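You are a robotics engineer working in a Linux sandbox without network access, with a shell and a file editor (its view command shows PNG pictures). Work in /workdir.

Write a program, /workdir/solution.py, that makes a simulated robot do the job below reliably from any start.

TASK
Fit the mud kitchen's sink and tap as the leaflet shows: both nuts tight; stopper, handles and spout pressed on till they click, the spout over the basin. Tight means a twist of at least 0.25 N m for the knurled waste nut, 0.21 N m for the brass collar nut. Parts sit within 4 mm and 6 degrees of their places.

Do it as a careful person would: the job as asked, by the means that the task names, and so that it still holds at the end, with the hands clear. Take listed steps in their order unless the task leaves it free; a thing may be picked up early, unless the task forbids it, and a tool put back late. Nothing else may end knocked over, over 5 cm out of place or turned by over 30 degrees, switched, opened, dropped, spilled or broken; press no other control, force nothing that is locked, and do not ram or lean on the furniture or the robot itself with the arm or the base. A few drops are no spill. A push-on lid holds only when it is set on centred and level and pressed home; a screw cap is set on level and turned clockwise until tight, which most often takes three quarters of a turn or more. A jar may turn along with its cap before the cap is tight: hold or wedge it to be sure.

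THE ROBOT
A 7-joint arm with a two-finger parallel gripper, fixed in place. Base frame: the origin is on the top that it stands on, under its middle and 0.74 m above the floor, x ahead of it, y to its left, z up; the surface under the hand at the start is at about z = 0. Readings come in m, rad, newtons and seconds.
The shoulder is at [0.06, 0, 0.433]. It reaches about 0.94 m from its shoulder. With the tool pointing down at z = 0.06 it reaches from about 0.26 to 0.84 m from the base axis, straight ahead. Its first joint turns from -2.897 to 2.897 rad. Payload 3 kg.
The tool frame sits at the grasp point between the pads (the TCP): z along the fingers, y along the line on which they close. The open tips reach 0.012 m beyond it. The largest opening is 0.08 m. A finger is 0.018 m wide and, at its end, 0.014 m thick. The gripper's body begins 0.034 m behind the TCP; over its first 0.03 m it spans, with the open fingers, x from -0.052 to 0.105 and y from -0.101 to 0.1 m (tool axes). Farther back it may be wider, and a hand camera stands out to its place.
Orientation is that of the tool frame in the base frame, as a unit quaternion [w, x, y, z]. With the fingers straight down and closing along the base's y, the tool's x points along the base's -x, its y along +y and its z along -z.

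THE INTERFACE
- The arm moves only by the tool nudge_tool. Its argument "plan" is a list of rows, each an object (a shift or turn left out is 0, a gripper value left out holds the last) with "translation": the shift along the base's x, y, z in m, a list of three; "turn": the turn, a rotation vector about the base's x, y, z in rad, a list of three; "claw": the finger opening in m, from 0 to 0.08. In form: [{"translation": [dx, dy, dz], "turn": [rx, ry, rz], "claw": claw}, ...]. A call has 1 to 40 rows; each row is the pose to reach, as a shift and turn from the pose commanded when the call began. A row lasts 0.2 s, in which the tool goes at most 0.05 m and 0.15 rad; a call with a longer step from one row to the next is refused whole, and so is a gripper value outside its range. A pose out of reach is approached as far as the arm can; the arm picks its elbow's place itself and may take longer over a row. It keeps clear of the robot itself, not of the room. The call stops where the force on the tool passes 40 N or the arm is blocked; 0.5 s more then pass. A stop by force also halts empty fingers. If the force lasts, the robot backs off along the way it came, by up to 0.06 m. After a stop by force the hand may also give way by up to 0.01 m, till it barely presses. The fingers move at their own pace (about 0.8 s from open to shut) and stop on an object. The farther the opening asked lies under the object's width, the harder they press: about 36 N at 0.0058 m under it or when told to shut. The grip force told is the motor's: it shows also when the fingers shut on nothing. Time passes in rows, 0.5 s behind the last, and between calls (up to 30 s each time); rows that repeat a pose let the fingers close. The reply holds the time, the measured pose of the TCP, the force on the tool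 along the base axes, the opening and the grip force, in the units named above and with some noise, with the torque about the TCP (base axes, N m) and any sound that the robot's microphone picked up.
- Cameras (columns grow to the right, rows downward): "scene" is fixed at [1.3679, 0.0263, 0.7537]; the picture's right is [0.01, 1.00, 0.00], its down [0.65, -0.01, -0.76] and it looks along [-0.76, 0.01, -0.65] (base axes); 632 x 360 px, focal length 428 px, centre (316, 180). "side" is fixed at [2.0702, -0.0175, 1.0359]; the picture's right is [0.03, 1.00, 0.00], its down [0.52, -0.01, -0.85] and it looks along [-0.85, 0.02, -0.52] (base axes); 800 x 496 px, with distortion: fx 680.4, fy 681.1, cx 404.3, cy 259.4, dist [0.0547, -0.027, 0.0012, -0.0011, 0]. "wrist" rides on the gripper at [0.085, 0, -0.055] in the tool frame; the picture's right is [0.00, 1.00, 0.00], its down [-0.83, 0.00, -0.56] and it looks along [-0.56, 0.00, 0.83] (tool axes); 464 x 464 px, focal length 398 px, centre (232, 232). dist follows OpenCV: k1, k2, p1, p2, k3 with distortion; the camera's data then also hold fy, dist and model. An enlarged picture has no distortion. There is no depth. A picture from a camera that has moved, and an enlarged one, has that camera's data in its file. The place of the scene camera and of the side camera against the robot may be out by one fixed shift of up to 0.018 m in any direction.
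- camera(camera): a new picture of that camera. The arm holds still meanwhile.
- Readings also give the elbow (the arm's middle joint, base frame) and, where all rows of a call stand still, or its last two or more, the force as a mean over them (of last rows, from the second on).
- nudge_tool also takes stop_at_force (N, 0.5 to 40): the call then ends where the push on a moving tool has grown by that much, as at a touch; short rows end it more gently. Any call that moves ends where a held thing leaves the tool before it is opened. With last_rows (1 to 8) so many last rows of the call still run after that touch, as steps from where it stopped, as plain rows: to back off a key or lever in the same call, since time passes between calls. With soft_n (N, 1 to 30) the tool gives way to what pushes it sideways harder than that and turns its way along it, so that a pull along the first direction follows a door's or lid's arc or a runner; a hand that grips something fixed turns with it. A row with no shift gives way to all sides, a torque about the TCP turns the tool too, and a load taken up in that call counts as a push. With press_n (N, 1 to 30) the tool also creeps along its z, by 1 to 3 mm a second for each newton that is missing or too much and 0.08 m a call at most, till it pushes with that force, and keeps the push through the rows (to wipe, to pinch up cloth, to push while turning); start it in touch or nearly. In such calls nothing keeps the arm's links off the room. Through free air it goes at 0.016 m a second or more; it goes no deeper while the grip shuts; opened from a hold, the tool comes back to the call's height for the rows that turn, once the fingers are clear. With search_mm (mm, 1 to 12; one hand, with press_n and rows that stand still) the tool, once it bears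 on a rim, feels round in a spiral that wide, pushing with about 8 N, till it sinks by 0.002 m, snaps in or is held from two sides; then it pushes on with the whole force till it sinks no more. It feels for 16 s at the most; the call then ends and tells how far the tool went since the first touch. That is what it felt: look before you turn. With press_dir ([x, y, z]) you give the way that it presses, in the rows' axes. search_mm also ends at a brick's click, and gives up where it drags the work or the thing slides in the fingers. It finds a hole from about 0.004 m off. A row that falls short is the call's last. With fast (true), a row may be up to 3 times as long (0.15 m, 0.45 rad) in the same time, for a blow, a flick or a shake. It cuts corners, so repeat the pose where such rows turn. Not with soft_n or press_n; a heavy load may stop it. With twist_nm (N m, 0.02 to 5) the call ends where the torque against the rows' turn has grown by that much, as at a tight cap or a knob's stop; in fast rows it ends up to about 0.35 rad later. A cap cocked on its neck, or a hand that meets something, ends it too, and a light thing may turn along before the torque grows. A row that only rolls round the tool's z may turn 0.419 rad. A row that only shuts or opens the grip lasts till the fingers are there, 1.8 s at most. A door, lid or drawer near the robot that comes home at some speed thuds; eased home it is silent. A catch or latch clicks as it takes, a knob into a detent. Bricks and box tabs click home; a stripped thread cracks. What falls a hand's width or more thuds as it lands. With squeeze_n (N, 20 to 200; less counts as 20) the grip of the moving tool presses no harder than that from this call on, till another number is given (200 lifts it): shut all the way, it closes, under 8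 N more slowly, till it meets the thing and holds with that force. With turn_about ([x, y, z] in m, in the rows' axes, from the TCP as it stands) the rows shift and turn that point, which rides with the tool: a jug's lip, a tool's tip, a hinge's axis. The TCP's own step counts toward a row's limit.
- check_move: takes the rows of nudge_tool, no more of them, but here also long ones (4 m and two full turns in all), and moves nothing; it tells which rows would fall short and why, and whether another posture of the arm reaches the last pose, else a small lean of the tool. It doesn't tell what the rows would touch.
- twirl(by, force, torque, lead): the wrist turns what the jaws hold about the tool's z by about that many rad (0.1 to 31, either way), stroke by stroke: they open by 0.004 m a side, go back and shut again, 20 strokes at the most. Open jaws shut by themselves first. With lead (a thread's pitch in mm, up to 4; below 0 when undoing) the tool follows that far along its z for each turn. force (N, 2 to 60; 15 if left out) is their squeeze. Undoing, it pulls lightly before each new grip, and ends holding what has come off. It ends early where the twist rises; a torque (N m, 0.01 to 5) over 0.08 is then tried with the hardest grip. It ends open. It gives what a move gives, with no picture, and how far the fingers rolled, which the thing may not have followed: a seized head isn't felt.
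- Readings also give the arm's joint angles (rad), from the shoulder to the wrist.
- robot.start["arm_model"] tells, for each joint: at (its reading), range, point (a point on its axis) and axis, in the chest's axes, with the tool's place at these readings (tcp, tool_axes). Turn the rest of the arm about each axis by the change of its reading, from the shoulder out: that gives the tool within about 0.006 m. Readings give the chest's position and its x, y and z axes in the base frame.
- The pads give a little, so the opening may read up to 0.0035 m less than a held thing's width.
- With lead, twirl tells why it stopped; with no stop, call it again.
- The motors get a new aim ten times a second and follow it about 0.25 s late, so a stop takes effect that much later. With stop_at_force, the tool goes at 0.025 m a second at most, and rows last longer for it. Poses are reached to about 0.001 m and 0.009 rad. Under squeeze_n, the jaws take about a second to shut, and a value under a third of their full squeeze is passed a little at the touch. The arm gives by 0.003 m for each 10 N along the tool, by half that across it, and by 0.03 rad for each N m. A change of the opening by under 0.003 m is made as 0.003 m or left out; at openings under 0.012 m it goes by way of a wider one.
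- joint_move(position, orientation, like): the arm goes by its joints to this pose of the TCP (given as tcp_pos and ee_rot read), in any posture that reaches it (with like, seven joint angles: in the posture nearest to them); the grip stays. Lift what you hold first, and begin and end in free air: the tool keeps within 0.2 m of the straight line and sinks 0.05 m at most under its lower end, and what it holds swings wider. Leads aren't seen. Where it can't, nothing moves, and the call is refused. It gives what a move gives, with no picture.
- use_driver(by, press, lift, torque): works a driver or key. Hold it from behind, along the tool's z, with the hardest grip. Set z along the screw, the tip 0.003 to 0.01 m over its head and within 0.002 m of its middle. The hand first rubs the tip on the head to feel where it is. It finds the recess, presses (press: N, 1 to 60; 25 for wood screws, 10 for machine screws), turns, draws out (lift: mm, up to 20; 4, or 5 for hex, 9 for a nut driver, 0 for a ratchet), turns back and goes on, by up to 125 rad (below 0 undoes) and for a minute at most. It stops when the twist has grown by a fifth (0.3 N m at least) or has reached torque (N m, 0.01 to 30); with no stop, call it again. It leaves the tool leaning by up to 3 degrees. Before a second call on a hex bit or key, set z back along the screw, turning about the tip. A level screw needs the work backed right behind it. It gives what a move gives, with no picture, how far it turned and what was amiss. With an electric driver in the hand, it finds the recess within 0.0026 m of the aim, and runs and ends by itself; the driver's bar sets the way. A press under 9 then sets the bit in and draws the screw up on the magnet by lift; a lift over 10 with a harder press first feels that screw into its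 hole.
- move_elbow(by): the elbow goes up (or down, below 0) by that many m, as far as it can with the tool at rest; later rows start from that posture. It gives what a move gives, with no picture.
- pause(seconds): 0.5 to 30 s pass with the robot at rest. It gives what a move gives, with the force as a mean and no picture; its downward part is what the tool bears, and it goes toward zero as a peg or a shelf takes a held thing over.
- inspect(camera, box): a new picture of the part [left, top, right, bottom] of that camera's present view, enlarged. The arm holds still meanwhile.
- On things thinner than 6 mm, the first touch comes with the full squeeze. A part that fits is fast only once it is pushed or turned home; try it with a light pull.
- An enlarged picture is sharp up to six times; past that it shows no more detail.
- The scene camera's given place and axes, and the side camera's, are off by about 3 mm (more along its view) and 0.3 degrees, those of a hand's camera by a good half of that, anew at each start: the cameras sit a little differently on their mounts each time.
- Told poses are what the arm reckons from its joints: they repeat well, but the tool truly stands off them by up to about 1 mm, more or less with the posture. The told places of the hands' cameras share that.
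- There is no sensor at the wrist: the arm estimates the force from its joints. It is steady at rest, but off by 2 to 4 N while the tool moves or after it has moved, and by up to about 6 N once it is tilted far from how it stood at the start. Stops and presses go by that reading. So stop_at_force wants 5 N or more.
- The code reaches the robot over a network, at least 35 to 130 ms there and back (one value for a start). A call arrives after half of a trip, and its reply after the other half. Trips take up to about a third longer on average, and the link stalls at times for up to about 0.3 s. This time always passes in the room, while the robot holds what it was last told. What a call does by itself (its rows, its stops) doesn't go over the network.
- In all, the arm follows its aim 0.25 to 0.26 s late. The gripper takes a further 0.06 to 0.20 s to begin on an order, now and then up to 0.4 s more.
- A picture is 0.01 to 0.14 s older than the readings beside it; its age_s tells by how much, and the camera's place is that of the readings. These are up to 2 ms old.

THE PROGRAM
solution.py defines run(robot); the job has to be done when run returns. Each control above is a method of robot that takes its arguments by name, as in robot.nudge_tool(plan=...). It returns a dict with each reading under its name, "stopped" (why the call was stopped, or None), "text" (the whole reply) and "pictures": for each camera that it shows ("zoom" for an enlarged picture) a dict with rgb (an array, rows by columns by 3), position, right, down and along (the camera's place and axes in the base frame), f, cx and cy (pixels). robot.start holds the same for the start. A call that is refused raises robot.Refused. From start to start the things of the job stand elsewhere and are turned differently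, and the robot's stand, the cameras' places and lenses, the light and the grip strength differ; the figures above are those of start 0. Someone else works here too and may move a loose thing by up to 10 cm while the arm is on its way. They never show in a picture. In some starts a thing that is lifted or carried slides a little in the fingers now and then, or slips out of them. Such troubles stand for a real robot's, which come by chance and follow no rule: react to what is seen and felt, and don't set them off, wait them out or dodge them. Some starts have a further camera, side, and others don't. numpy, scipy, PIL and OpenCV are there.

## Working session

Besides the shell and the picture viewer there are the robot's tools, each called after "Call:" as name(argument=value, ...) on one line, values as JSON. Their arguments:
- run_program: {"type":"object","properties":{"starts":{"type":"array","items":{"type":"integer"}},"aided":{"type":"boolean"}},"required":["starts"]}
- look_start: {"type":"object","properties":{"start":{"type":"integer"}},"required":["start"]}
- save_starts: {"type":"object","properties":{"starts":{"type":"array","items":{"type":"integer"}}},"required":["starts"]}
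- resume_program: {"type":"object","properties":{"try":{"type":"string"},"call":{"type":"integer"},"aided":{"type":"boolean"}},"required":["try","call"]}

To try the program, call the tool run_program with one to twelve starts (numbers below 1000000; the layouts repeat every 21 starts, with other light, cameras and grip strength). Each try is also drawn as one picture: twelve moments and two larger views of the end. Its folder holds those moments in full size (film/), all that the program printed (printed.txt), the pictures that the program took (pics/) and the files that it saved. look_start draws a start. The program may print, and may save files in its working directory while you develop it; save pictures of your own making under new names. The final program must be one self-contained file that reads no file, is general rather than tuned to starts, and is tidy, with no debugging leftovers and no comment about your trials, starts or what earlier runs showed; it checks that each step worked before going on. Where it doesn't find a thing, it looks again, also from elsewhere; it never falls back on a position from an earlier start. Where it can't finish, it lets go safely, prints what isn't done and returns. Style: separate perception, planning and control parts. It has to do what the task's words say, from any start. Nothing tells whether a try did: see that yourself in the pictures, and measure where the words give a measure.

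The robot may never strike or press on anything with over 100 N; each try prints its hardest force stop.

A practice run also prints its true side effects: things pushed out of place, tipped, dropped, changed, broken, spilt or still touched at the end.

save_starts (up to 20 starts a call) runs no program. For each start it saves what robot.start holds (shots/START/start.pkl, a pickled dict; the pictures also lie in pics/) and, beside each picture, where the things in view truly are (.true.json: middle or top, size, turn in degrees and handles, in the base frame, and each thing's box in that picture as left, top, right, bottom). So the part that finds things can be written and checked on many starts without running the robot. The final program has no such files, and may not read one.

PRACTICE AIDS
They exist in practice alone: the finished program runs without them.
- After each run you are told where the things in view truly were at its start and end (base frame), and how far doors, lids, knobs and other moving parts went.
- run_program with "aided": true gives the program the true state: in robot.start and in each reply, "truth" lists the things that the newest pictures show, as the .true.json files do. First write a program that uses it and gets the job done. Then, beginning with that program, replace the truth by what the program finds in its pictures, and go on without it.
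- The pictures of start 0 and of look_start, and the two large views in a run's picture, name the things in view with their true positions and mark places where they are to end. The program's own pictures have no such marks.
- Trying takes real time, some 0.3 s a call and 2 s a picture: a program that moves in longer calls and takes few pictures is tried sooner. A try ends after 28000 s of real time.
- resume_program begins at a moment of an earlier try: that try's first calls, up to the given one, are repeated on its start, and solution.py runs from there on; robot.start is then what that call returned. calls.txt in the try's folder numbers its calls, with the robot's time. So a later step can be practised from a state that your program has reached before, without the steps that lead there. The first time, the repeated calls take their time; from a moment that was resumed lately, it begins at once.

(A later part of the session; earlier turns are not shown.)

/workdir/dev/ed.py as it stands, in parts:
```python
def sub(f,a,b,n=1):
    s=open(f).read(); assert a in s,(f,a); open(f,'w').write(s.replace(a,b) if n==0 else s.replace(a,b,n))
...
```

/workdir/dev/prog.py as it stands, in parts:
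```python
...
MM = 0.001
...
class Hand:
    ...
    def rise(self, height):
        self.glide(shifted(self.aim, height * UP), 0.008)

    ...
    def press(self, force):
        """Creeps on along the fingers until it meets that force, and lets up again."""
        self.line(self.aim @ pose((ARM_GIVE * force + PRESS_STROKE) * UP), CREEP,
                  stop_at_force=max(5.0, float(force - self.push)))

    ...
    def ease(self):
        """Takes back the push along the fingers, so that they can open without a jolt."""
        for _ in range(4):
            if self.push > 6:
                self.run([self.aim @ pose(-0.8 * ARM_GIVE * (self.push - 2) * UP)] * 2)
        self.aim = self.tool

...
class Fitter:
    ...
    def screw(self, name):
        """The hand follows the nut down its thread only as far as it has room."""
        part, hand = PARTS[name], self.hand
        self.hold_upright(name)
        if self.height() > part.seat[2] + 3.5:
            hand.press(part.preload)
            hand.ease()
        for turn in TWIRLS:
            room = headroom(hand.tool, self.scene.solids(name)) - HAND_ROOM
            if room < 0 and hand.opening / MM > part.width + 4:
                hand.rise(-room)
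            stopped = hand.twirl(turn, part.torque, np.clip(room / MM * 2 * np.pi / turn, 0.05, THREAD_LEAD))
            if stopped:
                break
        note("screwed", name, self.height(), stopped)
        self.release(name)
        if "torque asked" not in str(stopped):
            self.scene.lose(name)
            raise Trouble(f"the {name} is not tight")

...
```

```bash
cd /workdir; cat dev/build.sh dev/mk.sh dev/mk13.sh dev/e13.py dev/ev.sh dev/t.sh dev/harness.py dev/r1.py dev/ed.py; ls runs | tail -30
```

```text
cd /workdir; cat src/[a-z]_*.py > dev/prog.py
cd /workdir; sh dev/build.sh; cat dev/prog.py dev/harness.py dev/$1.py > solution.py; python -c "import ast;ast.parse(open('solution.py').read())"
cd /workdir; sh dev/build.sh; (cat dev/prog.py dev/harness.py; echo "K=$2; REC='/workdir/runs/$1/calls.pkl'"; cat dev/e13.py) > solution.py
def body(tap):
    f=resumed(tap,list(PARTS)[:K]); say('=====',list(PARTS)[K]); f.install(list(PARTS)[K])
def run(robot): devrun(robot,body,REC,60)
cd /workdir; for d in runs/$1_start${2:-*}; do echo "---- $d"; awk '/=====/{p=$2$3} /^#|^EV|stray|set down|Error|press_dir|limit at|blocked/{print p": "$0}' $d/say.txt | sed 's/  */ /g; s/\[ /[/g; s/q3.*q5 [-0-9.]*//; s/; trying again//; s/; the commanded.*//; s/(the readings.*//; s/stop_at_force/saf/; s/the force on the tool passed its//; s/stopped in //g' | grep -v -e 'is fitted' -e '# dropped' -e 'not in the fingers' | cut -c1-150; done
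cd /workdir; sed -n "/===== ${2:-gasket}/,/===== ${3:-zzz}/p" runs/$1/say.txt | sed 's/  */ /g; s/\[ /[/g; s/confirm //; s/array//g; s/stopped in row/STOP/; s/the force on the tool changed by as much as was asked; the commanded.*//; s/q3.*q5 [-0-9.]*//; s/(the readings are from after.*//; s/stop_at_force/saf/; s/nudge //' | cut -c1-140 | grep -v -e File -e '~~~'


import pickle as _pk
def say(*a):
    with open('say.txt','a') as f: print(*a,file=f)
np.set_printoptions(precision=3,suppress=True,linewidth=220)
class Tap:
    """records every call; replays an earlier record first if given"""
    def __init__(s,robot,replay=None,upto=0):
        s.r=robot; s.Refused=robot.Refused if robot else RuntimeError; s.log=[]; s.old=[]; s.start=robot.start if robot else None
        if replay:
            d=_pk.load(open(replay,'rb')); s.start=d['start']; s.old=d['calls'][:upto]
    def __getattr__(s,name):
        def f(**k):
            n=len(s.log)
            if n<len(s.old):
                nm,k0,r=s.old[n]
                assert nm==name,(n,nm,name)
                k=k0
            else:
                try: r=getattr(s.r,name)(**k)
                except s.Refused as e: r=e
            s.log.append((name,k,r))
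            if isinstance(r,Exception): say(n+1,name,'REFUSED',r); raise r
            if 'tcp_pos' in r and name!='pause':
                known=('clock','tcp_pos','ee_rot','wrist_force','moment','gripper_width','grasp_force','joint angles','elbow','chest position','chest axes',"joints allow a turn about the tool's z of",'mean force','stops so far')
                extra=[l[:160] for l in r['text'].split('\n') if l.split(':')[0] not in known]
                say('  ',n+1,name[:5],len(k.get('plan',[])),{a:b for a,b in k.items() if a not in('plan','like','position','orientation')} or '','t%.0f'%r['clock'],np.round(np.array(r['tcp_pos'])*1e3,1),'F',r['wrist_force'],'w',r['gripper_width'],'q3 %.2f q5 %.2f'%(r['joint angles'][2],r['joint angles'][4]),*extra)
            return r
        return f
    def save(s): _pk.dump(dict(start=s.start,calls=s.log),open('calls.pkl','wb'))
NOTES=[]; TAP=[None]
def _p(f): return np.round(place(f)*1e3,1)
def note(kind,*a):
    n=len(TAP[0].log) if TAP[0] else 0
    if kind=='confirm':
        name,sup,col,f,old,pivot,vs=a; R=(old if pivot is None else pivot)[:3,:3]
        NOTES.append((n,name,f,[v.camera for v in vs]))
        say('*',n,'confirm',name,'sup %.2f col %.2f'%(sup,col),_p(f),'d',np.round((place(f)-place(old))@R*1e3,1),'r',np.round(turn_between(old,f)@R,3))
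    elif kind=='search': say('*',n,'search',a[0],'%.2f'%a[1],None if a[2] is None else (_p(a[2]),round(float(np.degrees(yaw_of(a[2]))))))
    elif kind=='stray':
        nm,m,f,vs=a
        if f is not None: NOTES.append((n,nm,f,[v.camera for v in vs])); say('*',n,'stray',nm,'%.2f'%m,'mid',np.round(spot(f,*SHAPES[nm].ball[0])*1e3,1),'tilt %.0f'%np.degrees(np.arccos(np.clip(f[2,2],-1,1))),TRUTH(nm))
        else: say('*',n,'stray',nm,'none',TRUTH(nm))
    elif kind=='local': NOTES.append((n,'worktop',a[1],[a[3].camera])); say('*',n,'local %.2f'%a[0],np.round(place(inv(a[2])@a[1])*1e3,2))
    elif kind=='calibrated': say('*',n,'W',_p(a[0]),np.degrees(turn_between(np.eye(4),a[0])),'mount',_p(a[1])); NOTES.append((n,'calib',a[0],a[1]))
    elif kind=='leaflet': say('*',n,'leaflet %.2f'%a[0],_p(a[1]))
    else: say('*',n,kind,*[np.round(x,4) if isinstance(x,(float,tuple,np.ndarray)) else x for x in a])
def devrun(robot,body,replay=None,upto=0):
    import traceback,time,builtins
    tap=TAP[0]=Tap(robot,replay,upto); t=time.time()
    globals()['print']=lambda *a,**k: builtins.print(*a,**k) if k else say('#',*a)
    try: body(tap)
    except Exception: say(traceback.format_exc())
    finally:
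        say('real time %.0f'%(time.time()-t)); tap.save(); _pk.dump(NOTES,open('notes.pkl','wb'))

def resumed(tap,done):
    """survey from the record, then go on from the present state"""
    f=Fitter(tap); f.survey(); tap.old=[]; f.hand.reading=tap.r.start; f.hand.aim=f.hand.tool
    for n in done: f.scene.parts[n]=f.scene.seat(n)
    return f

TN={'basin':'small steel basin','seal':'red waste seal','waste nut':'knurled waste nut','stopper':'black sink stopper','gasket':'black tap gasket','bridge':'chrome tap bridge','collar nut':'brass collar nut','red handle':'red tap handle','blue handle':'blue tap handle','spout':'swan neck spout'}
def TRUTH(nm):
    for _,_,r in TAP[0].log[::-1][:3]:
        tt=r.get('truth') if isinstance(r,dict) else None
        if tt:
            tt=tt['things'] if isinstance(tt,dict) else tt
            e=[x for x in tt if x['name']==TN[nm]]
            if e: return 'true %s tilt %s'%(np.round(np.array(e[0]['centre'])*1e3).tolist(),e[0]['tilt'])
    return ''

def hand_now(tap,rec):
    """a Hand for a resumed run"""
    now=tap.start; tap.start=_pk.load(open(rec,'rb'))['start']; h=Hand(tap); h.reading=now; h.aim=h.tool; return h
_run=run
_inst=Fitter.install
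def _install(s,name): say('=====',name); _inst(s,name)
Fitter.install=_install
def body(tap): _run(tap)
def run(robot): devrun(robot,body)
def sub(f,a,b,n=1):
    s=open(f).read(); assert a in s,(f,a); open(f,'w').write(s.replace(a,b) if n==0 else s.replace(a,b,n))
def between(f,a,b,new):
    s=open(f).read(); i=s.index(a); j=s.index(b,i) if b else len(s); open(f,'w').write(s[:i]+new+s[j:])
A,B,C,D,E,G,H=['/workdir/src/'+x for x in ('a_geometry.py','b_world.py','c_perception.py','d_finders.py','e_planning.py','g_control.py','h_job.py')]
055_start7
055_start9
056_start4
057_start1
057_start10
057_start11
057_start15
057_start16
057_start17
057_start18
057_start19
057_start2
057_start4
057_start7
057_start8
058_start18
059_start18
060_start21
060_start22
060_start23
060_start24
060_start25
060_start26
060_start27
060_start28
060_start29
060_start30
060_start31
060_start32
061_start21
```

```bash
cd /workdir; sed -n 140,225p src/e_planning.py; cat runs/061_start21/say.txt | cut -c1-260 | tail -50
```

```text
    """How far the fingers' lowest edge is under the TCP when the hand leans."""
    return FINGERTIP * np.cos(lean) + 0.0095 * abs(np.sin(lean))


def top_grips(name, yaws, shifts, leans):
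    height = PARTS[name].grip * MM
    highest = SHAPES[name].skin()[:, 2].max() + FINGERTIP - 3.5 * MM
    rises = [0] + [rise for rise in (0.0035, 0.007) if height + rise <= highest]
    return [(3 * abs(lean) + 10 * abs(shift) + 300 * rise,
             hand_down((shift, 0, height + rise + tip_depth(lean) - FINGERTIP), yaw, lean))
            for yaw, shift, lean, rise in itertools.product(yaws, shifts, leans, rises)]


def skewed_grips(name):
    """A plate in a tight corner can be taken askew."""
    yaws = [yaw + skew for yaw in (0, np.pi) for skew in (-0.3, -0.15, 0.15, 0.3) if name in PLATES]
    return top_grips(name, yaws, np.arange(-0.06, 0.061, 0.01), (0, 0.1, -0.1, 0.2, -0.2, 0.4, -0.4, 0.6, -0.6))


def settled(name, grip):
    """The grip once the part has been lifted: the basin sags, and a plate turns square to the fingers."""
    if name == "basin":
        return grip @ pose(turn=(np.sign(place(grip) @ grip[:3, 1]) * BASIN_SAG, 0, 0))
    if name in PLATES and abs(grip[1, 1]) > 0.9:
        return moved(grip, pose(place(grip)), (0, 0, 0, 0, 0, np.arctan(grip[0, 1] / grip[1, 1])))
    return grip


def side_grips(name):
    """The ways to hold a part that has fallen over, from all round each line that it can be pinched on."""
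    height = SHAPES[name].top
    plate = [pose((x, y, height / 2), turn) for x in (-0.029, 0.029)
             for y, turn in ((0, (0, 0, 0)), (-0.009, np.pi / 2 * EX), (0.009, np.pi / 2 * EX))]
    cross = [level(z * UP, yaw) for z in (0.006, 0.02) for yaw in (np.pi / 4, -np.pi / 4)]
    pinches = {"basin": [], "gasket": plate, "bridge": plate, "red handle": cross, "blue handle": cross,
               "stopper": [pose(0.0095 * UP)],
               "spout": [level((x, 0, z), np.pi / 2) for x, z in ((0, 0.01), (0, 0.052), (0, 0.07), (0.085, 0.075))]
               + [pose((x, 0, 0.1075), np.pi / 2 * EX) for x in (0.04, 0.06)]}
    return [(50 * back + 30 * abs(pinch[0, 3]),
             pinch @ level((0, 0, 0), turn) @ pose(turn=lean * EY) @ pose(-back * UP))
            for pinch in pinches.get(name, [pose(height / 2 * UP)]) for turn in (0, np.pi)
            for lean in np.arange(0, 2 * np.pi, np.pi / 18) for back in (0.001, 0.005, 0.008)]


def rough_grips(name, frame):
    """Level grips on a small part from every side, however it lies. They only serve to move it."""
    middle, radius = carry(frame, SHAPES[name].ball[0][None])[0], SHAPES[name].ball[1]
    floor = carry(frame, SHAPES[name].skin(4 * MM))[:, 2].min()
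    return [(10 + lean + 100 * (rise + back), inv(frame) @ hand_down(
        middle - back * heading(yaw) + max(rise, floor + 1.3 * MM + tip_depth(lean) - middle[2]) * UP, yaw, lean))
        for yaw in np.arange(0, 2 * np.pi, np.pi / 12) for lean in ROUGH_LEANS
        for rise, back in ((0.003, 0), (0.009, 0), (0.003, 0.004), (0.003, 0.008)) if radius < 0.035]


def is_upright(name, grip):
    """Whether the tool stands on the part's axis and holds it well, as it must for turning or pressing it."""
    return (tilt_of(grip) < 0.05 and apart(place(grip), 0) < (5 if name == "spout" else 2.5) * MM
            and grip[2, 3] / MM < PARTS[name].grip + 3)


def unrest(name, frames):
    """The angle between the poses and the way that the part should be set down: the spout flat, the others upright."""
    up = frames[..., 2, 1 if name == "spout" else 2]
    return np.arccos(np.clip(np.abs(up) if name == "spout" or SHAPES[name].reversible else up, -1, 1))


def ways_to_set_down(name, grip):
    """For a part in that grip: the cost, and the tool's pose over the origin, for each lean of the hand.

    The part comes as near to the table as the hand lets it."""
    load = carry(inv(grip), SHAPES[name].skin())
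    part_low = carry(LEANS, load)[..., 2].min(1)
    hand_low = carry(LEANS, hand_skin(PARTS[name].opening * MM))[..., 2].min(1)
    fall = (part_low - hand_low + 2 * MM).clip(0)
    costs = unrest(name, LEANS @ inv(grip)) + 30 * fall + 0.1 * np.arccos(-LEANS[:, 2, 2]) ** 2
    tools = LEANS.copy()
    tools[:, :3, 3] = -carry(LEANS, load).mean(1) * (1, 1, 0) + np.outer(fall - part_low, UP)
    return costs, tools


def headroom(tool, solids):
    """How far the hand can go down before its body meets one of the solids."""
    depths = np.arange(0, FAR, 0.5 * MM)
    free = distance_to(solids, carry(tool, HAND_SKIN) - depths[:, None, None] * UP, MM).min(1) > 0
    return depths[np.argmin(np.r_[free[:-1], False])]

   25 nudge 10  t40 [561.8  36.  263.5] F [0.7, -0.9, -1.9] w 0.0801 q3 0.09 q5 -0.00
   28 nudge 21  t47 [505.1  45.1 265.4] F [1.8, -2.6, -0.6] w 0.0801 q3 0.01 q5 0.04
   29 nudge 15  t50 [464.8  51.  264.4] F [0.5, -3.0, -0.7] w 0.0801 q3 0.08 q5 0.09
* 31 W [555.5  58.5  -0. ] [-0.109 -0.183 45.006] mount [ 84.6   0.8 -53.1]
* 31 search basin 0.90 (array([ 781., -142.,    0.]), 0)
* 31 search seal 0.89 (array([ 587.2, -217.6,   15.4]), 0)
* 31 search waste nut 0.93 (array([ 655.2, -339.2,    0. ]), 0)
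* 31 search stopper 0.83 (array([ 640.9, -425.9,    0. ]), 0)
* 31 search gasket 0.69 (array([225.7, 234.5,  20. ]), 144)
* 31 search bridge 0.90 (array([345.9, 259.7,   0. ]), 129)
* 31 search collar nut 0.95 (array([463.6, 253.2,   0. ]), 0)
* 31 search red handle 0.83 (array([438.4, 324.8,   0. ]), 40)
* 31 search blue handle 0.87 (array([284.4, 379. ,   0. ]), 61)
* 31 search spout 0.63 (array([115.1, 255.2,  10.4]), -36)
===== waste nut
   32 nudge 4  t196 [566.9  33.7 158.4] F [1.1, -1.1, -1.8] w 0.0621 q3 0.12 q5 -0.11
   33 nudge 18  t200 [ 664.2 -265.2   98.7] F [-0.5, -1.2, -0.9] w 0.0621 q3 0.09 q5 -0.12
   34 nudge 5  t202 [ 655.2 -339.7   81.5] F [1.2, -0.7, -2.1] w 0.0621 q3 0.09 q5 -0.13
* 36 confirm waste nut sup 0.88 col 0.91 [ 656.3 -338.6    0. ] d [1.1 0.6 0. ] r [0. 0. 0.]
   37 nudge 3  t204 [ 656.6 -338.7   61. ] F [-0.8, 0.6, -1.2] w 0.0621 q3 0.09 q5 -0.14
   38 nudge 8 {'stop_at_force': 10} t207 [ 656.5 -338.7   20.8] F [0.6, 0.0, -0.4] w 0.0621 q3 0.07 q5 -0.12
* 40 confirm waste nut sup 0.87 col 0.94 [ 655.9 -338.2    0. ] d [-0.3  0.4  0. ] r [0. 0. 0.]
   41 nudge 4  t210 [ 656.6 -339.    21.4] F [0.6, 0.1, -0.3] w 0.0451 q3 0.07 q5 -0.12
   42 nudge 6  t212 [ 656.  -338.6   61.7] F [0.5, -0.7, -1.8] w 0.0451 q3 0.08 q5 -0.12
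* 44 confirm waste nut sup 0.90 col 0.95 [ 655.7 -337.8   40.2] d [0.5 0.1 0.2] r [ 0.003  0.002 -0.   ]
   45 nudge 25  t220 [556.1  58.3 151.2] F [0.6, -0.3, -0.1] w 0.0451 q3 0.16 q5 -0.21
   46 nudge 5  t221 [555.8  58.1  86.9] F [1.3, 0.6, -1.0] w 0.0451 q3 0.08 q5 -0.23
* 48 confirm waste nut sup 0.84 col 0.96 [555.7  58.7  66. ] d [ 0.  -0.1  0. ] r [-0.002 -0.001  0.   ]
   49 nudge 1 {'stop_at_force': 7} t224 [555.9  57.2  84. ] F [0.6, -0.5, -0.8] w 0.0451 q3 0.08 q5 -0.23
   50 nudge 1 {'stop_at_force': 7} t225 [556.   58.2  80.7] F [1.2, 0.8, -0.6] w 0.0451 q3 0.07 q5 -0.23
   51 nudge 1 {'stop_at_force': 7} t226 [554.8  58.   77.5] F [1.5, -0.2, -0.8] w 0.0451 q3 0.07 q5 -0.23
   52 nudge 1 {'stop_at_force': 7} t226 [555.1  58.   74.6] F [1.0, 0.2, -1.0] w 0.0451 q3 0.07 q5 -0.23
   53 nudge 5 {'stop_at_force': 7} t228 [555.   58.1  71.9] F [-0.1, -0.4, 0.1] w 0.0451 q3 0.07 q5 -0.24 stopped in row 4: the force on the tool changed by as much as was asked; the commanded pose now lies on the row's line, as far along as the tool got
* 53 set on waste nut 50.695 [-0.379  0.256 -0.305]
   54 nudge 20 {'stop_at_force': 25.902265207559086} t233 [555.7  58.3  66.6] F [-7.6, 1.9, 21.4] w 0.0451 q3 0.07 q5 -0.24
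   55 nudge 2  t234 [555.7  58.2  66.5] F [-1.0, 2.8, 10.0] w 0.0451 q3 0.07 q5 -0.24
   56 nudge 2  t235 [555.7  58.2  66.6] F [-1.7, 3.0, 5.8] w 0.0451 q3 0.07 q5 -0.24
   57 twirl 0 {'by': 3, 'force': 15, 'torque': 0.35, 'lead': 0.05} t243 [554.6  59.1  63.9] F [0.1, 0.9, -0.1] w 0.0682 q3 -0.25 q5 0.64 fingers rolled: 3.002 strokes: 2
   58 nudge 1  t244 [554.1  59.2  67.9] F [0.3, 0.4, -0.8] w 0.0682 q3 -0.25 q5 0.64
   59 twirl 0 {'by': 10, 'force': 15, 'torque': 0.35, 'lead': 0.05} t287 [555.6  59.2  67. ] F [1.6, 0.1, -0.3] w 0.0682 q3 -0.29 q5 0.70 fingers rolled: 10.001 strokes: 5
   60 nudge 1  t288 [555.6  59.2  67. ] F [1.6, 0.1, -0.4] w 0.0682 q3 -0.29 q5 0.70
   61 twirl 0 {'by': 10, 'force': 15, 'torque': 0.35, 'lead': 0.05} t360 [555.1  58.9  65.8] F [1.3, -0.9, -0.3] w 0.0675 q3 0.40 q5 -0.89 fingers rolled: 7.906 strokes: 8 stopped: the twist at the wrist rose to the torque asked for
* 61 screwed waste nut 44.605 the twist at the wrist rose to the torque asked for
   62 nudge 11 {'stop_at_force': 15} t362 [555.4  58.9 116. ] F [1.4, -0.6, -0.8] w 0.0675 q3 0.52 q5 -0.79
   63 nudge 3  t364 [571.4  53.8 144. ] F [1.9, 0.0, -1.6] w 0.0675 q3 0.61 q5 -0.71
   64 nudge 1  t365 [583.7  59.1 167.9] F [0.3, -0.8, -2.3] w 0.0801 q3 0.67 q5 -0.67
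   65 joint 0  t367 [583.8  59.4 168.3] F [0.2, 0.4, -2.8] w 0.0801 q3 0.04 q5 -0.04
* 67 confirm waste nut sup 0.89 col 0.97 [556.   59.   43.4] d [ 0.8 -0.2 -3.6] r [-0.011  0.007  0.   ]
* 67 inspect waste nut [0.001 0.    0.013]
real time 175
```

```bash
cd /workdir; for s in 21 22 23 24 27; do echo "== $s"; sed -n "/===== waste nut/,/===== stopper/p" runs/060_start$s/say.txt | sed -n '/set on/,$p' | sed 's/  */ /g; s/\[ /[/g; s/q3.*q5 [-0-9.]*//' | cut -c1-250 | head -14; done
```

```text
== 21
* 110 set on waste nut 50.4246 [-0.167 0.131 -0.575]
 111 nudge 20 {'stop_at_force': 27.095131856397572} t203 [555.2 59. 66.9] F [-6.2, -2.9, 20.8] w 0.0452 
 112 nudge 2 t204 [555.2 59. 66.8] F [-2.8, -2.6, 11.6] w 0.0451 
 113 nudge 2 t205 [555.2 59. 66.8] F [0.4, -2.1, 3.7] w 0.0451 
 114 nudge 8 {'press_n': 10} t207 [555.2 59. 66.8] F [-2.6, -2.6, 11.3] w 0.0451 
 115 twirl 0 {'by': 3, 'force': 15, 'torque': 0.35, 'lead': 1.0471975511965967} t214 [554.4 60.8 63.4] F [-2.2, 2.1, 5.4] w 0.0632  stopped: the force on the tool passed its limit at 66 N (the readings are from after the stop); the commanded pose is 
* 115 screwed waste nut 43.0287 the force on the tool passed its limit at 66 N (the readings are from after the stop); the commanded pose is now the measured one
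 116 nudge 11 {'stop_at_force': 15} t217 [554.5 61. 113.1] F [-0.9, 0.0, -1.1] w 0.0563 
# the waste nut is not tight; trying again
 117 nudge 9 {'stop_at_force': 28} t220 [554.5 60.7 153. ] F [-0.8, -0.1, -1.1] w 0.0563 
 118 nudge 1 t221 [553.9 59.2 149.4] F [0.2, 0.1, 0.9] w 0.0622 
 119 nudge 4 t222 [554.2 60.3 124.5] F [0.8, -0.3, -0.9] w 0.0622 
* 121 confirm waste nut sup 0.88 col 0.97 [554.9 59.3 47.1] d [-0.6 1.6 4.1] r [-0.004 -0.008 -0. ]
 122 nudge 1 t225 [555.7 59.5 128.5] F [1.2, -1.6, -1.0] w 0.0622 
== 22
* 115 set on waste nut 50.6169 [0.138 0.032 -0.383]
 116 nudge 20 {'stop_at_force': 27.507508782874545} t214 [434.9 -350.1 65.9] F [-4.4, 7.5, 19.8] w 0.0454 
 117 nudge 2 t215 [434.9 -350.1 65.9] F [-1.3, 4.5, 9.6] w 0.0454 
 118 nudge 2 t216 [434.9 -350.1 65.9] F [-0.4, 3.9, 7.1] w 0.0454 
 119 nudge 2 t217 [434.9 -350.1 65.9] F [1.5, 2.5, 2.4] w 0.0454 
 120 nudge 8 {'press_n': 10} t219 [434.9 -350.1 65.9] F [-1.0, 4.6, 10.1] w 0.0454 
 121 twirl 0 {'by': 3, 'force': 15, 'torque': 0.35, 'lead': 0.05} t227 [433.2 -351.5 63. ] F [-0.7, -0.5, 4.5] w 0.0685  fingers rolled: 3.002 strokes: 2
 122 nudge 1 t228 [432.9 -351.4 64.8] F [-0.2, -0.2, -1.3] w 0.0685 
 123 twirl 0 {'by': 10, 'force': 15, 'torque': 0.35, 'lead': 0.05} t278 [434.1 -350.3 64.4] F [-0.8, -1.3, -2.1] w 0.0694  fingers rolled: 10.001 strokes: 5
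 124 nudge 1 t279 [434.1 -350.3 68.6] F [0.3, -0.2, -3.2] w 0.0694 
 125 twirl 0 {'by': 10, 'force': 15, 'torque': 0.35, 'lead': 0.05} t320 [433.9 -349.8 68.3] F [-0.5, -0.9, -2.1] w 0.0691  fingers rolled: 7.522 strokes: 5 stopped: the twist at the wrist rose to the torque asked for
* 125 screwed waste nut 47.9153 the twist at the wrist rose to the torque asked for
 126 nudge 11 {'stop_at_force': 15} t323 [434.2 -349.4 118.3] F [-0.1, -0.2, -0.5] w 0.0691 
 127 nudge 2 t324 [427.1 -340. 140.4] F [-0.2, -2.0, -2.4] w 0.0691 
== 23
* 168 set on waste nut 48.6049 [0.456 0.804 -2.395]
 169 nudge 20 {'stop_at_force': 25.598403403193196} t316 [435. -349.9 66.2] F [-0.3, 0.3, -0.9] w 0.0452  stopped in row 20: the force on the tool changed by as much as was asked; the commanded pose now lies on the row's line, as far along as the too
 170 nudge 8 {'press_n': 10} t318 [435. -349.9 66.1] F [-3.3, 3.6, 9.5] w 0.0452 
 171 twirl 0 {'by': 3, 'force': 15, 'torque': 0.35, 'lead': 0.05} t325 [434. -350.2 63.5] F [1.2, 0.9, 0.2] w 0.0616  stopped: the force on the tool passed its limit at 52 N (the readings are from after the stop); the commanded pose is now the measur
* 171 screwed waste nut 42.6048 the force on the tool passed its limit at 52 N (the readings are from after the stop); the commanded pose is now the measured one
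 172 nudge 4 t327 [433.8 -350.2 63.4] F [1.0, 1.0, -0.1] w 0.0616 
 173 nudge 11 {'stop_at_force': 15} t330 [433.7 -349.8 113.2] F [1.3, -0.3, 0.1] w 0.0616 
# the waste nut is not tight; trying again
 174 nudge 9 {'stop_at_force': 28} t332 [433.3 -350.2 153.3] F [1.4, 1.1, -1.0] w 0.0616 
 175 nudge 4 t334 [424. -350.6 137.7] F [0.6, 1.0, 0.0] w 0.0616 
 176 nudge 21 t338 [436.1 -350.2 123.8] F [0.9, -1.5, 0.4] w 0.0616 
* 178 confirm waste nut sup 0.90 col 0.99 [434.9 -349.6 46.9] d [-1.1 0.8 4.3] r [0.019 0. -0. ]
 179 nudge 1 t341 [434.3 -349.9 127.9] F [0.1, 0.7, 0.3] w 0.0616 
* 181 confirm waste nut sup 0.90 col 0.99 [434.7 -349.4 46.6] d [-0.2 -0.2 -0.2] r [-0.002 0.001 0. ]
== 24
* 120 set on waste nut 50.5684 [0.837 -0.379 -0.432]
 121 nudge 4 t224 [625.8 -10.6 73.4] F [-0.1, 0.9, 1.1] w 0.0623 
 122 nudge 11 {'stop_at_force': 15} t227 [629.6 -2.5 122.5] F [0.2, 0.0, 0.7] w 0.0623 
 123 nudge 3 t229 [625.9 -10.1 132.3] F [-0.3, 0.5, 0.6] w 0.0623 
* 125 confirm waste nut sup 0.91 col 0.97 [625.8 -11.4 51.4] d [-0.4 -0.4 0.8] r [-0.002 -0.009 -0. ]
 126 nudge 2 t231 [625.2 -11.5 113. ] F [-0.5, 0.0, 1.0] w 0.0623 
 127 nudge 9 {'stop_at_force': 10} t234 [626.2 -10.7 72.5] F [0.0, 0.2, 0.8] w 0.0623 
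* 129 confirm waste nut sup 0.89 col 0.98 [625.5 -11.4 51.1] d [-0.2 0.2 -0.2] r [-0. -0.002 -0. ]
 130 nudge 4 t237 [626.1 -11.4 72.7] F [0.6, 0.7, 0.2] w 0.0453 
 131 nudge 1 {'stop_at_force': 15} t237 [625.4 -11.2 72.8] F [0.1, -0.6, 0.3] w 0.0453 
 132 nudge 20 {'stop_at_force': 25.70042741837899} t242 [625.6 -9.4 65.7] F [-6.9, 1.8, 17.7] w 0.045 
 133 nudge 2 t243 [625.6 -9.3 65.7] F [-3.2, 3.6, 8.8] w 0.045 
 134 nudge 2 t244 [625.6 -9.3 65.7] F [-1.9, 3.6, 6.3] w 0.045 
 135 nudge 2 t245 [625.6 -9.3 65.7] F [-0.7, 3.6, 3.9] w 0.045 
== 27
* 111 set on waste nut 50.9699 [-0.179 0.598 -0.03 ]
 112 nudge 20 {'stop_at_force': 25.493952332621706} t205 [434.2 -349.5 66.5] F [-0.1, -2.0, -3.5] w 0.044  stopped in row 20: the force on the tool changed by as much as was asked; the commanded pose now lies on the row's line, as far along as the to
 113 nudge 8 {'press_n': 10} t207 [434.4 -349.9 66.3] F [-3.4, 2.5, 9.8] w 0.044 
 114 twirl 0 {'by': 3, 'force': 15, 'torque': 0.35, 'lead': 0.05} t215 [433.8 -350.3 62.6] F [-0.4, 0.3, 7.0] w 0.0672  fingers rolled: 3.002 strokes: 2
 115 nudge 1 t216 [433.8 -350.5 64.7] F [0.0, -0.3, 0.6] w 0.0672 
 116 twirl 0 {'by': 10, 'force': 15, 'torque': 0.35, 'lead': 0.05} t258 [434.3 -349.6 62.9] F [-0.1, -1.6, 0.7] w 0.0672  fingers rolled: 10.001 strokes: 4
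 117 nudge 1 t259 [433.8 -350. 66.7] F [0.4, -1.0, 0.5] w 0.0672 
 118 twirl 0 {'by': 10, 'force': 15, 'torque': 0.35, 'lead': 0.05} t331 [434.2 -350.2 64.7] F [-0.3, -1.8, 0.4] w 0.0672  fingers rolled: 7.994 strokes: 8 stopped: the twist at the wrist rose to the torque asked for
* 118 screwed waste nut 43.6701 the twist at the wrist rose to the torque asked for
 119 nudge 11 {'stop_at_force': 15} t334 [433.5 -349.7 114.8] F [0.7, -1.4, -2.2] w 0.0672 
 120 nudge 3 t336 [430.8 -370.9 145. ] F [-0.1, -1.4, -0.8] w 0.0672 
 121 nudge 1 t337 [435.2 -377.8 166.3] F [0.8, -0.6, -0.2] w 0.08 
 122 joint 0 t338 [435.2 -378.6 166.4] F [1.1, -0.8, -1.1] w 0.08 
* 124 confirm waste nut sup 0.81 col 0.99 [434. -350.2 43.3] d [0.1 -0.5 -3.7] r [-0.003 -0.007 0. ]
```

```bash
cd /workdir; for s in 21 22 23 24 25 26 27 28 29 30 31 32; do echo "== $s"; sed -n "/===== seal/,/===== waste/p" runs/060_start$s/say.txt | grep -B2 -A2 'set on' | sed 's/  */ /g; s/\[ /[/g; s/q3.*q5 [-0-9.]*//' | cut -c1-170 | head -7; done; grep -h "stops so far" -r runs/060_start2[1-9]/calls.txt | head -3; ls runs/060_start21; cat runs/061_start21/printed.txt
```

```text
== 21
 81 nudge 1 {'stop_at_force': 7} t154 [554.8 57.9 65.7] F [0.4, -0.3, -1.8] w 0.0433 
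 82 nudge 4 {'stop_at_force': 7} t155 [554.9 58. 63.5] F [0.4, -0.7, 0.7] w 0.0433  stopped in row 4: the force on the tool passed its limit at 40 N (the readings are fro
* 82 set on seal 50.0369 [0.253 -0.228 0.037]
 83 nudge 4 t157 [555. 58. 63.5] F [0.4, -0.8, 0.7] w 0.0653 
 84 nudge 11 {'stop_at_force': 15} t160 [554.2 57.4 113.6] F [0.7, 0.5, -1.8] w 0.0653 
== 22
 87 nudge 1 {'stop_at_force': 7} t166 [434.5 -350.3 64.2] F [0.8, -0.4, -0.9] w 0.0432 
 88 nudge 3 {'stop_at_force': 7} t167 [434.5 -350.8 63.2] F [0.3, -0.7, 0.0] w 0.0432 
* 88 set on seal 51.0941 [0.015 0.093 1.094]
 89 nudge 4 t169 [434.8 -350.8 63.3] F [0.6, -1.6, 1.0] w 0.0653 
 90 nudge 11 {'stop_at_force': 15} t172 [434.9 -349.9 112.1] F [0.3, -1.6, -1.4] w 0.0653 
== 23
== 24
 91 nudge 1 {'stop_at_force': 7} t177 [623.7 -11.6 65.2] F [0.7, 0.5, 1.6] w 0.0434 
 92 nudge 4 {'stop_at_force': 7} t179 [623.9 -11.9 62.7] F [0.9, 0.4, 2.8] w 0.0434 
* 92 set on seal 50.0944 [0.431 0.123 0.094]
 93 nudge 4 t181 [623.9 -11.9 62.7] F [0.7, 0.4, 2.1] w 0.0654 
 94 nudge 11 {'stop_at_force': 15} t183 [623.2 -11.5 112.2] F [1.7, 0.9, -0.7] w 0.0654 
== 25
 94 nudge 1 {'stop_at_force': 7} t175 [433.5 -400.9 65.1] F [-0.2, -1.7, -1.2] w 0.0436 
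 95 nudge 4 {'stop_at_force': 7} t177 [432.8 -401.2 62.9] F [0.9, -1.4, 2.0] w 0.0436 
* 95 set on seal 50.0732 [0.047 -0.225 0.073]
 96 nudge 4 t178 [432.8 -401.2 62.9] F [0.9, -1.4, 2.1] w 0.0645 
 97 nudge 11 {'stop_at_force': 15} t181 [433.7 -401.6 112.7] F [-0.8, -3.2, 1.8] w 0.0645 
== 26
 81 nudge 1 {'stop_at_force': 7} t152 [553.6 59.2 64.7] F [0.2, 1.4, -0.1] w 0.0433 
 82 nudge 4 {'stop_at_force': 7} t153 [553.5 58.9 63. ] F [1.0, 1.6, 2.2] w 0.0433 
* 82 set on seal 50.596 [-0.134 0.469 0.596]
 83 nudge 4 t155 [553.7 58.9 63.1] F [0.3, 2.8, 2.4] w 0.0654 
 84 nudge 11 {'stop_at_force': 15} t158 [553.7 59.4 112.5] F [0.6, 0.4, -0.3] w 0.0654 
== 27
 83 nudge 1 {'stop_at_force': 7} t159 [433.3 -350.1 66.9] F [-0.9, -0.5, 0.2] w 0.0436 
 84 nudge 4 {'stop_at_force': 7} t160 [433.2 -350.6 63.8] F [-0.4, -0.8, 0.3] w 0.0436 
* 84 set on seal 49.7312 [0.368 -0.061 -0.269]
 85 nudge 4 t162 [433.2 -350.6 63.8] F [-0.4, -0.8, 0.4] w 0.0646 
 86 nudge 11 {'stop_at_force': 15} t165 [433.3 -350.7 114. ] F [-0.3, -1.0, -1.1] w 0.0646 
== 28
 82 nudge 1 {'stop_at_force': 7} t157 [553.5 59.4 65.9] F [2.8, 1.1, -0.2] w 0.0437 
 83 nudge 4 {'stop_at_force': 7} t158 [553.9 59.2 63.1] F [1.5, 1.7, 1.9] w 0.0437 
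* 83 set on seal 49.9773 [0.202 0.497 -0.023]
 84 nudge 4 t160 [553.8 59.1 62.8] F [1.4, 1.0, 3.4] w 0.0646 
 85 nudge 11 {'stop_at_force': 15} t163 [553.6 59.2 112.5] F [1.6, 0.2, -0.9] w 0.0646 
== 29
 79 nudge 1 {'stop_at_force': 7} t150 [450.5 433.5 64.8] F [0.6, -0.4, 0.4] w 0.0432 
 80 nudge 4 {'stop_at_force': 7} t151 [450.4 434.2 63.5] F [-0.7, 0.2, 2.9] w 0.0432 
* 80 set on seal 50.8254 [-0.101 -0.279 0.825]
 81 nudge 4 t153 [450.4 434.1 63.5] F [-0.7, -1.1, 3.8] w 0.0656 
 82 nudge 10 {'stop_at_force': 15} t156 [450.4 433.9 112.9] F [-0.5, -0.5, -0.1] w 0.0656 
== 30
 106 nudge 1 {'stop_at_force': 7} t213 [434.1 -357. 64.3] F [1.4, -1.9, 1.9] w 0.0433 
 107 nudge 3 {'stop_at_force': 7} t215 [434.1 -357.5 63.6] F [1.6, -2.2, 3.0] w 0.0433 
* 107 set on seal 52.2733 [0.222 -0.129 2.273]
 108 nudge 4 t216 [434.1 -357.5 63.6] F [1.4, -2.2, 2.6] w 0.0654 
 109 nudge 11 {'stop_at_force': 15} t219 [434.5 -355.9 113. ] F [-2.8, -2.8, -0.8] w 0.0654 
== 31
 77 nudge 1 {'stop_at_force': 7} t148 [448.1 434.3 66.5] F [0.8, 2.4, -0.6] w 0.0437 
 78 nudge 5 {'stop_at_force': 7} t150 [448.3 434.8 63.2] F [0.5, 0.8, 1.4] w 0.0437 
* 78 set on seal 49.7995 [0.425 -0.806 -0.201]
 79 nudge 4 t151 [448.2 434.8 63.1] F [-0.3, -1.1, 0.5] w 0.0646 
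 80 nudge 11 {'stop_at_force': 15} t154 [448.7 434.2 113. ] F [0.3, 0.8, -1.1] w 0.0646 
== 32
 77 nudge 1 {'stop_at_force': 7} t156 [449.5 433.8 65.1] F [1.4, -0.1, -0.4] w 0.0438 
 78 nudge 4 {'stop_at_force': 7} t158 [449.6 434. 63. ] F [0.5, -2.3, 3.9] w 0.0438 
* 78 set on seal 50.3818 [0.265 -0.163 0.382]
 79 nudge 4 t159 [449.7 434.3 63. ] F [1.9, -0.7, 3.3] w 0.0647 
 80 nudge 11 {'stop_at_force': 15} t162 [449.3 433.6 112.2] F [0.3, -0.3, -1.3] w 0.0647 
calls.pkl
calls.txt
film
film.png
notes.pkl
pics
printed.txt
say.txt
solution.py
```

```bash
cd /workdir/dev; cat > /tmp/ed1.py <<'EOF'
from ed import *
sub(H,"""            hand.press(part.preload)
            hand.ease()
""","""            hand.press(part.preload)
            hand.ease()
            hand.rise(2 * MM)         # or the hand would drop when the jaws open
""")
EOF
PYTHONPATH=. python /tmp/ed1.py; cd ..; sh dev/mk13.sh 060_start21 2; grep -n "" runs/060_start21/calls.txt | sed -n '84,92p'; sed -n "/===== seal/,/===== stopper/p" runs/060_start21/say.txt | cut -c1-100 | sed -n '28,45p'
```

```text
84:84 160.0 s nudge_tool
85:85 161.3 s nudge_tool
86:86 162.6 s nudge_tool
87:87 163.6 s pause
88:88 163.7 s camera
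89:89 166.3 s nudge_tool
90:90 170.6 s nudge_tool
91:91 172.2 s nudge_tool
92:92 173.3 s pause
   89 nudge 4  t166 [566.9  33.8 158.5] F [0.9, -1.1, -1.7] w 0.0621 q3 0.12 q5 -0.11
   90 nudge 18  t171 [ 664.2 -265.2   97.9] F [0.0, -0.2, -1.1] w 0.0621 q3 0.09 q5 -0.11
   91 nudge 5  t172 [ 655.1 -339.6   81. ] F [0.4, 0.7, -1.1] w 0.0621 q3 0.09 q5 -0.13
* 93 confirm waste nut sup 0.88 col 0.91 [ 656.  -338.5    0. ] d [0.8 0.8 0. ] r [0. 0. 0.]
   94 nudge 3  t175 [ 655.8 -339.1   61.1] F [0.3, 1.0, -0.5] w 0.0621 q3 0.09 q5 -0.13
   95 nudge 8 {'stop_at_force': 10} t177 [ 655.9 -338.5   21.6] F [1.4, -1.8, -1.6] w 0.0621 q3 0.07
* 97 confirm waste nut sup 0.90 col 0.94 [ 656.  -338.3    0. ] d [-0.   0.2  0. ] r [0. 0. 0.]
   98 nudge 4  t180 [ 655.9 -338.2   21. ] F [1.0, -1.4, -1.9] w 0.0451 q3 0.07 q5 -0.11
   99 nudge 6  t182 [ 656.2 -339.1   60.9] F [0.1, 0.1, -3.4] w 0.0451 q3 0.07 q5 -0.11
* 101 confirm waste nut sup 0.89 col 0.97 [ 656.2 -339.    41. ] d [0.1 0.2 0.6] r [0.002 0.002 0.  
   102 nudge 24  t190 [555.9  58.3 152.2] F [1.2, 0.0, -0.5] w 0.0451 q3 0.16 q5 -0.19
   103 nudge 4  t191 [554.9  58.8  85.7] F [-1.2, 0.6, 0.0] w 0.0451 q3 0.10 q5 -0.25
* 105 confirm waste nut sup 0.87 col 0.98 [555.4  58.7  65.8] d [ 0.1 -0.2  0. ] r [-0.002 -0.001 -0
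   106 nudge 1 {'stop_at_force': 7} t194 [555.4  58.6  83.2] F [-0.9, 0.0, -1.0] w 0.0451 q3 0.10 q5
   107 nudge 1 {'stop_at_force': 7} t195 [555.4  58.7  80. ] F [1.1, 0.4, -0.3] w 0.0451 q3 0.09 q5 
   108 nudge 1 {'stop_at_force': 7} t196 [555.3  58.6  76.7] F [0.4, -0.9, -1.0] w 0.0451 q3 0.10 q5
   109 nudge 1 {'stop_at_force': 7} t197 [555.3  58.3  74. ] F [1.5, -0.9, -1.9] w 0.0451 q3 0.10 q5
   110 nudge 4 {'stop_at_force': 7} t198 [554.8  58.6  70.8] F [0.2, -1.1, -1.1] w 0.0451 q3 0.09 q5
```

Call:
resume_program(try="060_start21", call=88, aided=true)

```text
start 21: the program ran to its end; ended at 346 s after 33 calls; force stops 0; side effects: none; picture: runs/062_start21/film.png
truly, at the start (base frame, m): small steel basin middle [0.781, -0.14, 0.031], turned 110.0 degrees; red waste seal middle [0.585, -0.215, 0.018], turned 102.0 degrees; black tap gasket middle [0.225, 0.234, 0.023], turned 144.0 degrees; chrome tap bridge middle [0.345, 0.259, 0.01], turned 130.0 degrees; knurled waste nut middle [0.656, -0.338, 0.009], turned 125.0 degrees; black sink stopper middle [0.641, -0.425, 0.015], turned 119.0 degrees; brass collar nut middle [0.462, 0.253, 0.007], turned 104.0 degrees; red tap handle middle [0.438, 0.324, 0.013], turned 130.0 degrees; blue tap handle middle [0.285, 0.379, 0.013], turned 152.0 degrees; swan neck spout middle [0.149, 0.23, 0.069], turned 54.0 degrees; leaflet middle [0.343, -0.255, 0.133], turned 146.0 degrees; ribbed seal rest middle [0.585, -0.215, 0.008], turned 102.0 degrees
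truly, at the end (base frame, m): small steel basin middle [0.555, 0.059, 0.067], turned 154.0 degrees; red waste seal middle [0.554, 0.059, 0.041], turned 128.0 degrees; black tap gasket middle [0.225, 0.234, 0.023], turned 144.0 degrees; chrome tap bridge middle [0.345, 0.259, 0.01], turned 130.0 degrees; knurled waste nut middle [0.554, 0.059, 0.052], turned -41.0 degrees; black sink stopper middle [0.641, -0.425, 0.015], turned 119.0 degrees; brass collar nut middle [0.462, 0.253, 0.007], turned 104.0 degrees; red tap handle middle [0.438, 0.324, 0.013], turned 130.0 degrees; blue tap handle middle [0.285, 0.379, 0.013], turned 152.0 degrees; swan neck spout middle [0.149, 0.23, 0.069], turned 54.0 degrees; ribbed seal rest middle [0.585, -0.215, 0.008], turned 102.0 degrees; leaflet middle [0.343, -0.255, 0.133], turned 146.0 degrees; tap parts board middle [0.197, 0.229, 0.015], turned 144.0 degrees
```

```bash
cd /workdir; sed -n '/set on/,$p' runs/062_start21/say.txt | sed 's/  */ /g; s/\[ /[/g; s/q3.*q5 [-0-9.]*//' | cut -c1-220; sed -n "/===== collar/,/===== red/p" runs/060_start26/say.txt | sed 's/  */ /g; s/\[ /[/g; s/q3.*q5 [-0-9.]*//' | cut -c1-200 | head -50; sh dev/mk13.sh 060_start26 6
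```

```text
* 53 set on waste nut 50.4313 [0.473 0.329 -0.569]
 54 nudge 20 {'stop_at_force': 26.306867138152565} t235 [555.4 59. 66.1] F [-1.1, -0.2, -0.1] w 0.0449  stopped in row 20: the force on the tool changed by as much as was asked; the commanded pose now lies on the row's l
 55 nudge 1 t235 [555.3 58.9 67.3] F [-1.6, -0.1, -2.1] w 0.0449 
 56 twirl 0 {'by': 3, 'force': 15, 'torque': 0.35, 'lead': 0.05} t244 [555. 59.1 67.8] F [0.0, -1.3, -1.8] w 0.0678  fingers rolled: 3.002 strokes: 2
 57 twirl 0 {'by': 10, 'force': 15, 'torque': 0.35, 'lead': 0.31415926535897903} t288 [555.9 58.6 65.3] F [0.1, 0.0, -1.0] w 0.0682  fingers rolled: 10.001 strokes: 5
 58 nudge 1 t289 [555.8 58.7 67.5] F [0.1, -0.6, -1.4] w 0.0682 
 59 twirl 0 {'by': 10, 'force': 15, 'torque': 0.35, 'lead': 0.05} t339 [555.1 59.3 65.2] F [1.5, -1.0, -0.2] w 0.0672  fingers rolled: 8.814 strokes: 5 stopped: the twist at the wrist rose to the torque asked for
* 59 screwed waste nut 44.3369 the twist at the wrist rose to the torque asked for
 60 nudge 11 {'stop_at_force': 15} t342 [554.6 59.6 114.9] F [-0.1, 1.6, -1.5] w 0.0672 
 61 nudge 2 t343 [543.8 59.8 139.2] F [0.5, 0.5, -0.4] w 0.0672 
 62 nudge 2 t344 [526.9 57.7 168.6] F [0.1, 0.8, -1.9] w 0.0801 
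* 64 confirm waste nut sup 0.88 col 0.99 [554.7 59.3 44.3] d [0.1 1. -2.7] r [0.011 0.006 -0. ]
* 64 inspect waste nut [0.001 0.001 0.012]
real time 191
===== collar nut
 293 nudge 4 t566 [455.5 47.9 300.4] F [1.2, -0.7, -0.7] w 0.0496 
 294 nudge 21 t571 [534.1 234.5 153.4] F [-1.0, 0.0, 0.2] w 0.0496 
 295 nudge 19 t576 [518.8 299.2 66.5] F [-0.7, 0.1, 1.3] w 0.0496 
* 297 confirm collar nut sup 0.77 col 0.99 [510. 266.5 0. ] d [0. 0.2 0. ] r [0. 0. 0.]
 298 nudge 2 t578 [515.6 287.9 49.7] F [-0.3, 1.1, 2.1] w 0.0496 
 299 nudge 8 {'stop_at_force': 10} t580 [510.4 266.4 17.1] F [-0.4, -0.4, 1.4] w 0.0496 
* 301 confirm collar nut sup 0.88 col 0.98 [510. 266.7 0. ] d [-0.1 0.2 0. ] r [0. 0. 0.]
 302 nudge 4 t584 [510.6 266.6 17.2] F [-0.2, -0.3, 1.4] w 0.0312 
 303 nudge 6 t585 [510.6 266.7 57.4] F [-1.8, -1.0, -1.0] w 0.0312 
* 305 confirm collar nut sup 0.91 col 0.92 [510.3 266.6 40.6] d [0.5 -0.3 0.3] r [0.001 -0.001 0. ]
 306 nudge 40 t598 [476.7 -37.8 239.9] F [1.9, 0.8, 0.3] w 0.0312 
 307 nudge 1 t599 [469.9 -37.7 216.5] F [1.1, 1.0, 0.9] w 0.0312 
 308 nudge 2 t600 [458.1 -37.4 182.8] F [1.9, 0.8, 1.8] w 0.0312 
* 310 confirm collar nut sup 0.87 col 0.97 [457.9 -37. 165.7] d [-0. 0.1 -0.1] r [-0.001 0.001 -0. ]
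 311 nudge 2 {'stop_at_force': 7} t603 [457.5 -37. 175.8] F [0.8, 0.2, 2.1] w 0.0312 
 312 nudge 2 {'stop_at_force': 7} t604 [457.8 -37.2 168.9] F [0.7, -0.1, 1.7] w 0.0312 
 313 nudge 2 {'stop_at_force': 7} t605 [457.6 -36.9 161.6] F [0.5, 0.7, 1.0] w 0.0312 
 314 nudge 2 {'stop_at_force': 7} t606 [457.7 -36.9 155.2] F [0.9, 0.1, 0.8] w 0.0312 
 315 nudge 1 {'stop_at_force': 7} t606 [457.3 -36.8 153. ] F [1.5, 0.0, 1.4] w 0.0312 
 316 nudge 4 {'stop_at_force': 7} t608 [458. -36.5 145.2] F [1.0, 0.1, 1.9] w 0.0312  stopped in row 4: the force on the tool changed by as much as was asked; the commanded pose now lies on the row's 
* 316 set on collar nut 128.19 [-0.442 0.186 0.19 ]
 317 nudge 4 t610 [458. -36.4 145.2] F [1.1, 0.1, 1.6] w 0.0502 
 318 nudge 11 {'stop_at_force': 15} t613 [480. -53.6 186.5] F [1.2, 0.8, -0.6] w 0.0502 
 319 nudge 12 t616 [459.7 -40.5 198.8] F [0.1, -0.7, -0.1] w 0.0502 
 320 nudge 1 t617 [457.7 -36.4 202.5] F [-0.8, -0.4, 0.6] w 0.0502 
* 322 confirm collar nut sup 0.89 col 0.95 [457.9 -36.3 127.5] d [0. 0. -0.7] r [-0.01 0.005 0. ]
 323 nudge 3 t620 [457.9 -36.4 181.1] F [-0.3, 0.8, 1.4] w 0.0502 
 324 nudge 8 {'stop_at_force': 10} t622 [457.9 -36.7 141.4] F [0.7, 0.8, 0.8] w 0.0502 
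* 326 confirm collar nut sup 0.88 col 0.96 [457.8 -36.3 128.1] d [0. -0.1 0.6] r [0.002 -0.002 -0. ]
 327 nudge 4 t625 [458. -36.6 141.6] F [1.6, 1.4, 0.6] w 0.0306 
 328 nudge 1 {'stop_at_force': 15} t626 [458. -36.6 141.6] F [1.6, 1.3, 0.8] w 0.0306 
 329 nudge 13 {'stop_at_force': 9.19141340085976} t627 [458. -36.6 141.6] F [0.8, 0.9, 1.6] w 0.0306  stopped in row 6: the force on the tool changed by as much as was asked; the commanded pose now li
 330 nudge 8 {'press_n': 10} t630 [458. -36.6 141.6] F [-2.1, 1.2, 9.7] w 0.0306 
 331 twirl 0 {'by': 3, 'force': 15, 'torque': 0.3, 'lead': 1.5} t646 [457.9 -36.4 140.5] F [0.1, -0.1, -0.2] w 0.0477  fingers rolled: 3.002 strokes: 3
 332 twirl 0 {'by': 10, 'force': 15, 'torque': 0.3, 'lead': 1.5} t688 [457.5 -36.8 138.1] F [0.3, 0.4, -0.1] w 0.0452  fingers rolled: 10.001 strokes: 4
 333 twirl 0 {'by': 10, 'force': 15, 'torque': 0.3, 'lead': 1.5} t740 [458.4 -36.4 135.1] F [-0.7, 1.1, -0.6] w 0.0454  fingers rolled: 10.001 strokes: 5
 334 twirl 0 {'by': 10, 'force': 15, 'torque': 0.3, 'lead': 1.5} t784 [457.9 -36.6 132.7] F [-0.6, -0.2, -0.7] w 0.0454  fingers rolled: 10.001 strokes: 5
 335 twirl 0 {'by': 10, 'force': 15, 'torque': 0.3, 'lead': 1.5} t810 [431.1 -36.6 132. ] F [0.2, -0.3, -0.7] w 0.0  fingers rolled: 2.269 strokes: 2 stopped: the grip shut on nothing
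* 335 screwed collar nut 118.4761 the grip shut on nothing
 336 nudge 4 t811 [431.1 -36.5 131.9] F [0.1, -0.1, -0.9] w 0.03 
 337 nudge 11 {'stop_at_force': 15} t814 [432.1 -38.5 182.7] F [0.1, -0.1, -0.9] w 0.03 
# the collar nut is not tight; trying again
 338 nudge 9 {'stop_at_force': 28} t817 [431.6 -38.6 222.5] F [0.9, 0.1, -0.9] w 0.03 
 339 nudge 1 t819 [432.1 -38.4 207.2] F [0.7, 0.1, 1.7] w 0.05 
 340 nudge 1 t819 [431.3 -38.5 192.9] F [-0.1, 0.6, 1.7] w 0.05 
* 342 confirm collar nut sup 0.44 col 0.53 [442. -39.6 118.5] d [7.4 9.2 0.3] r [0. 0. 0.]
 343 nudge 5 t823 [442.9 -42.6 192.1] F [-1.7, 1.4, 0.6] w 0.05 
* 345 confirm collar nut sup 0.54 col 0.83 [451. -36.7 118.5] d [0.5 9.5 -0. ] r [0. 0. 0.]
 346 nudge 10 t828 [451.6 -39.8 191.7] F [-0.1, -0.2, 0.1] w 0.05 
```

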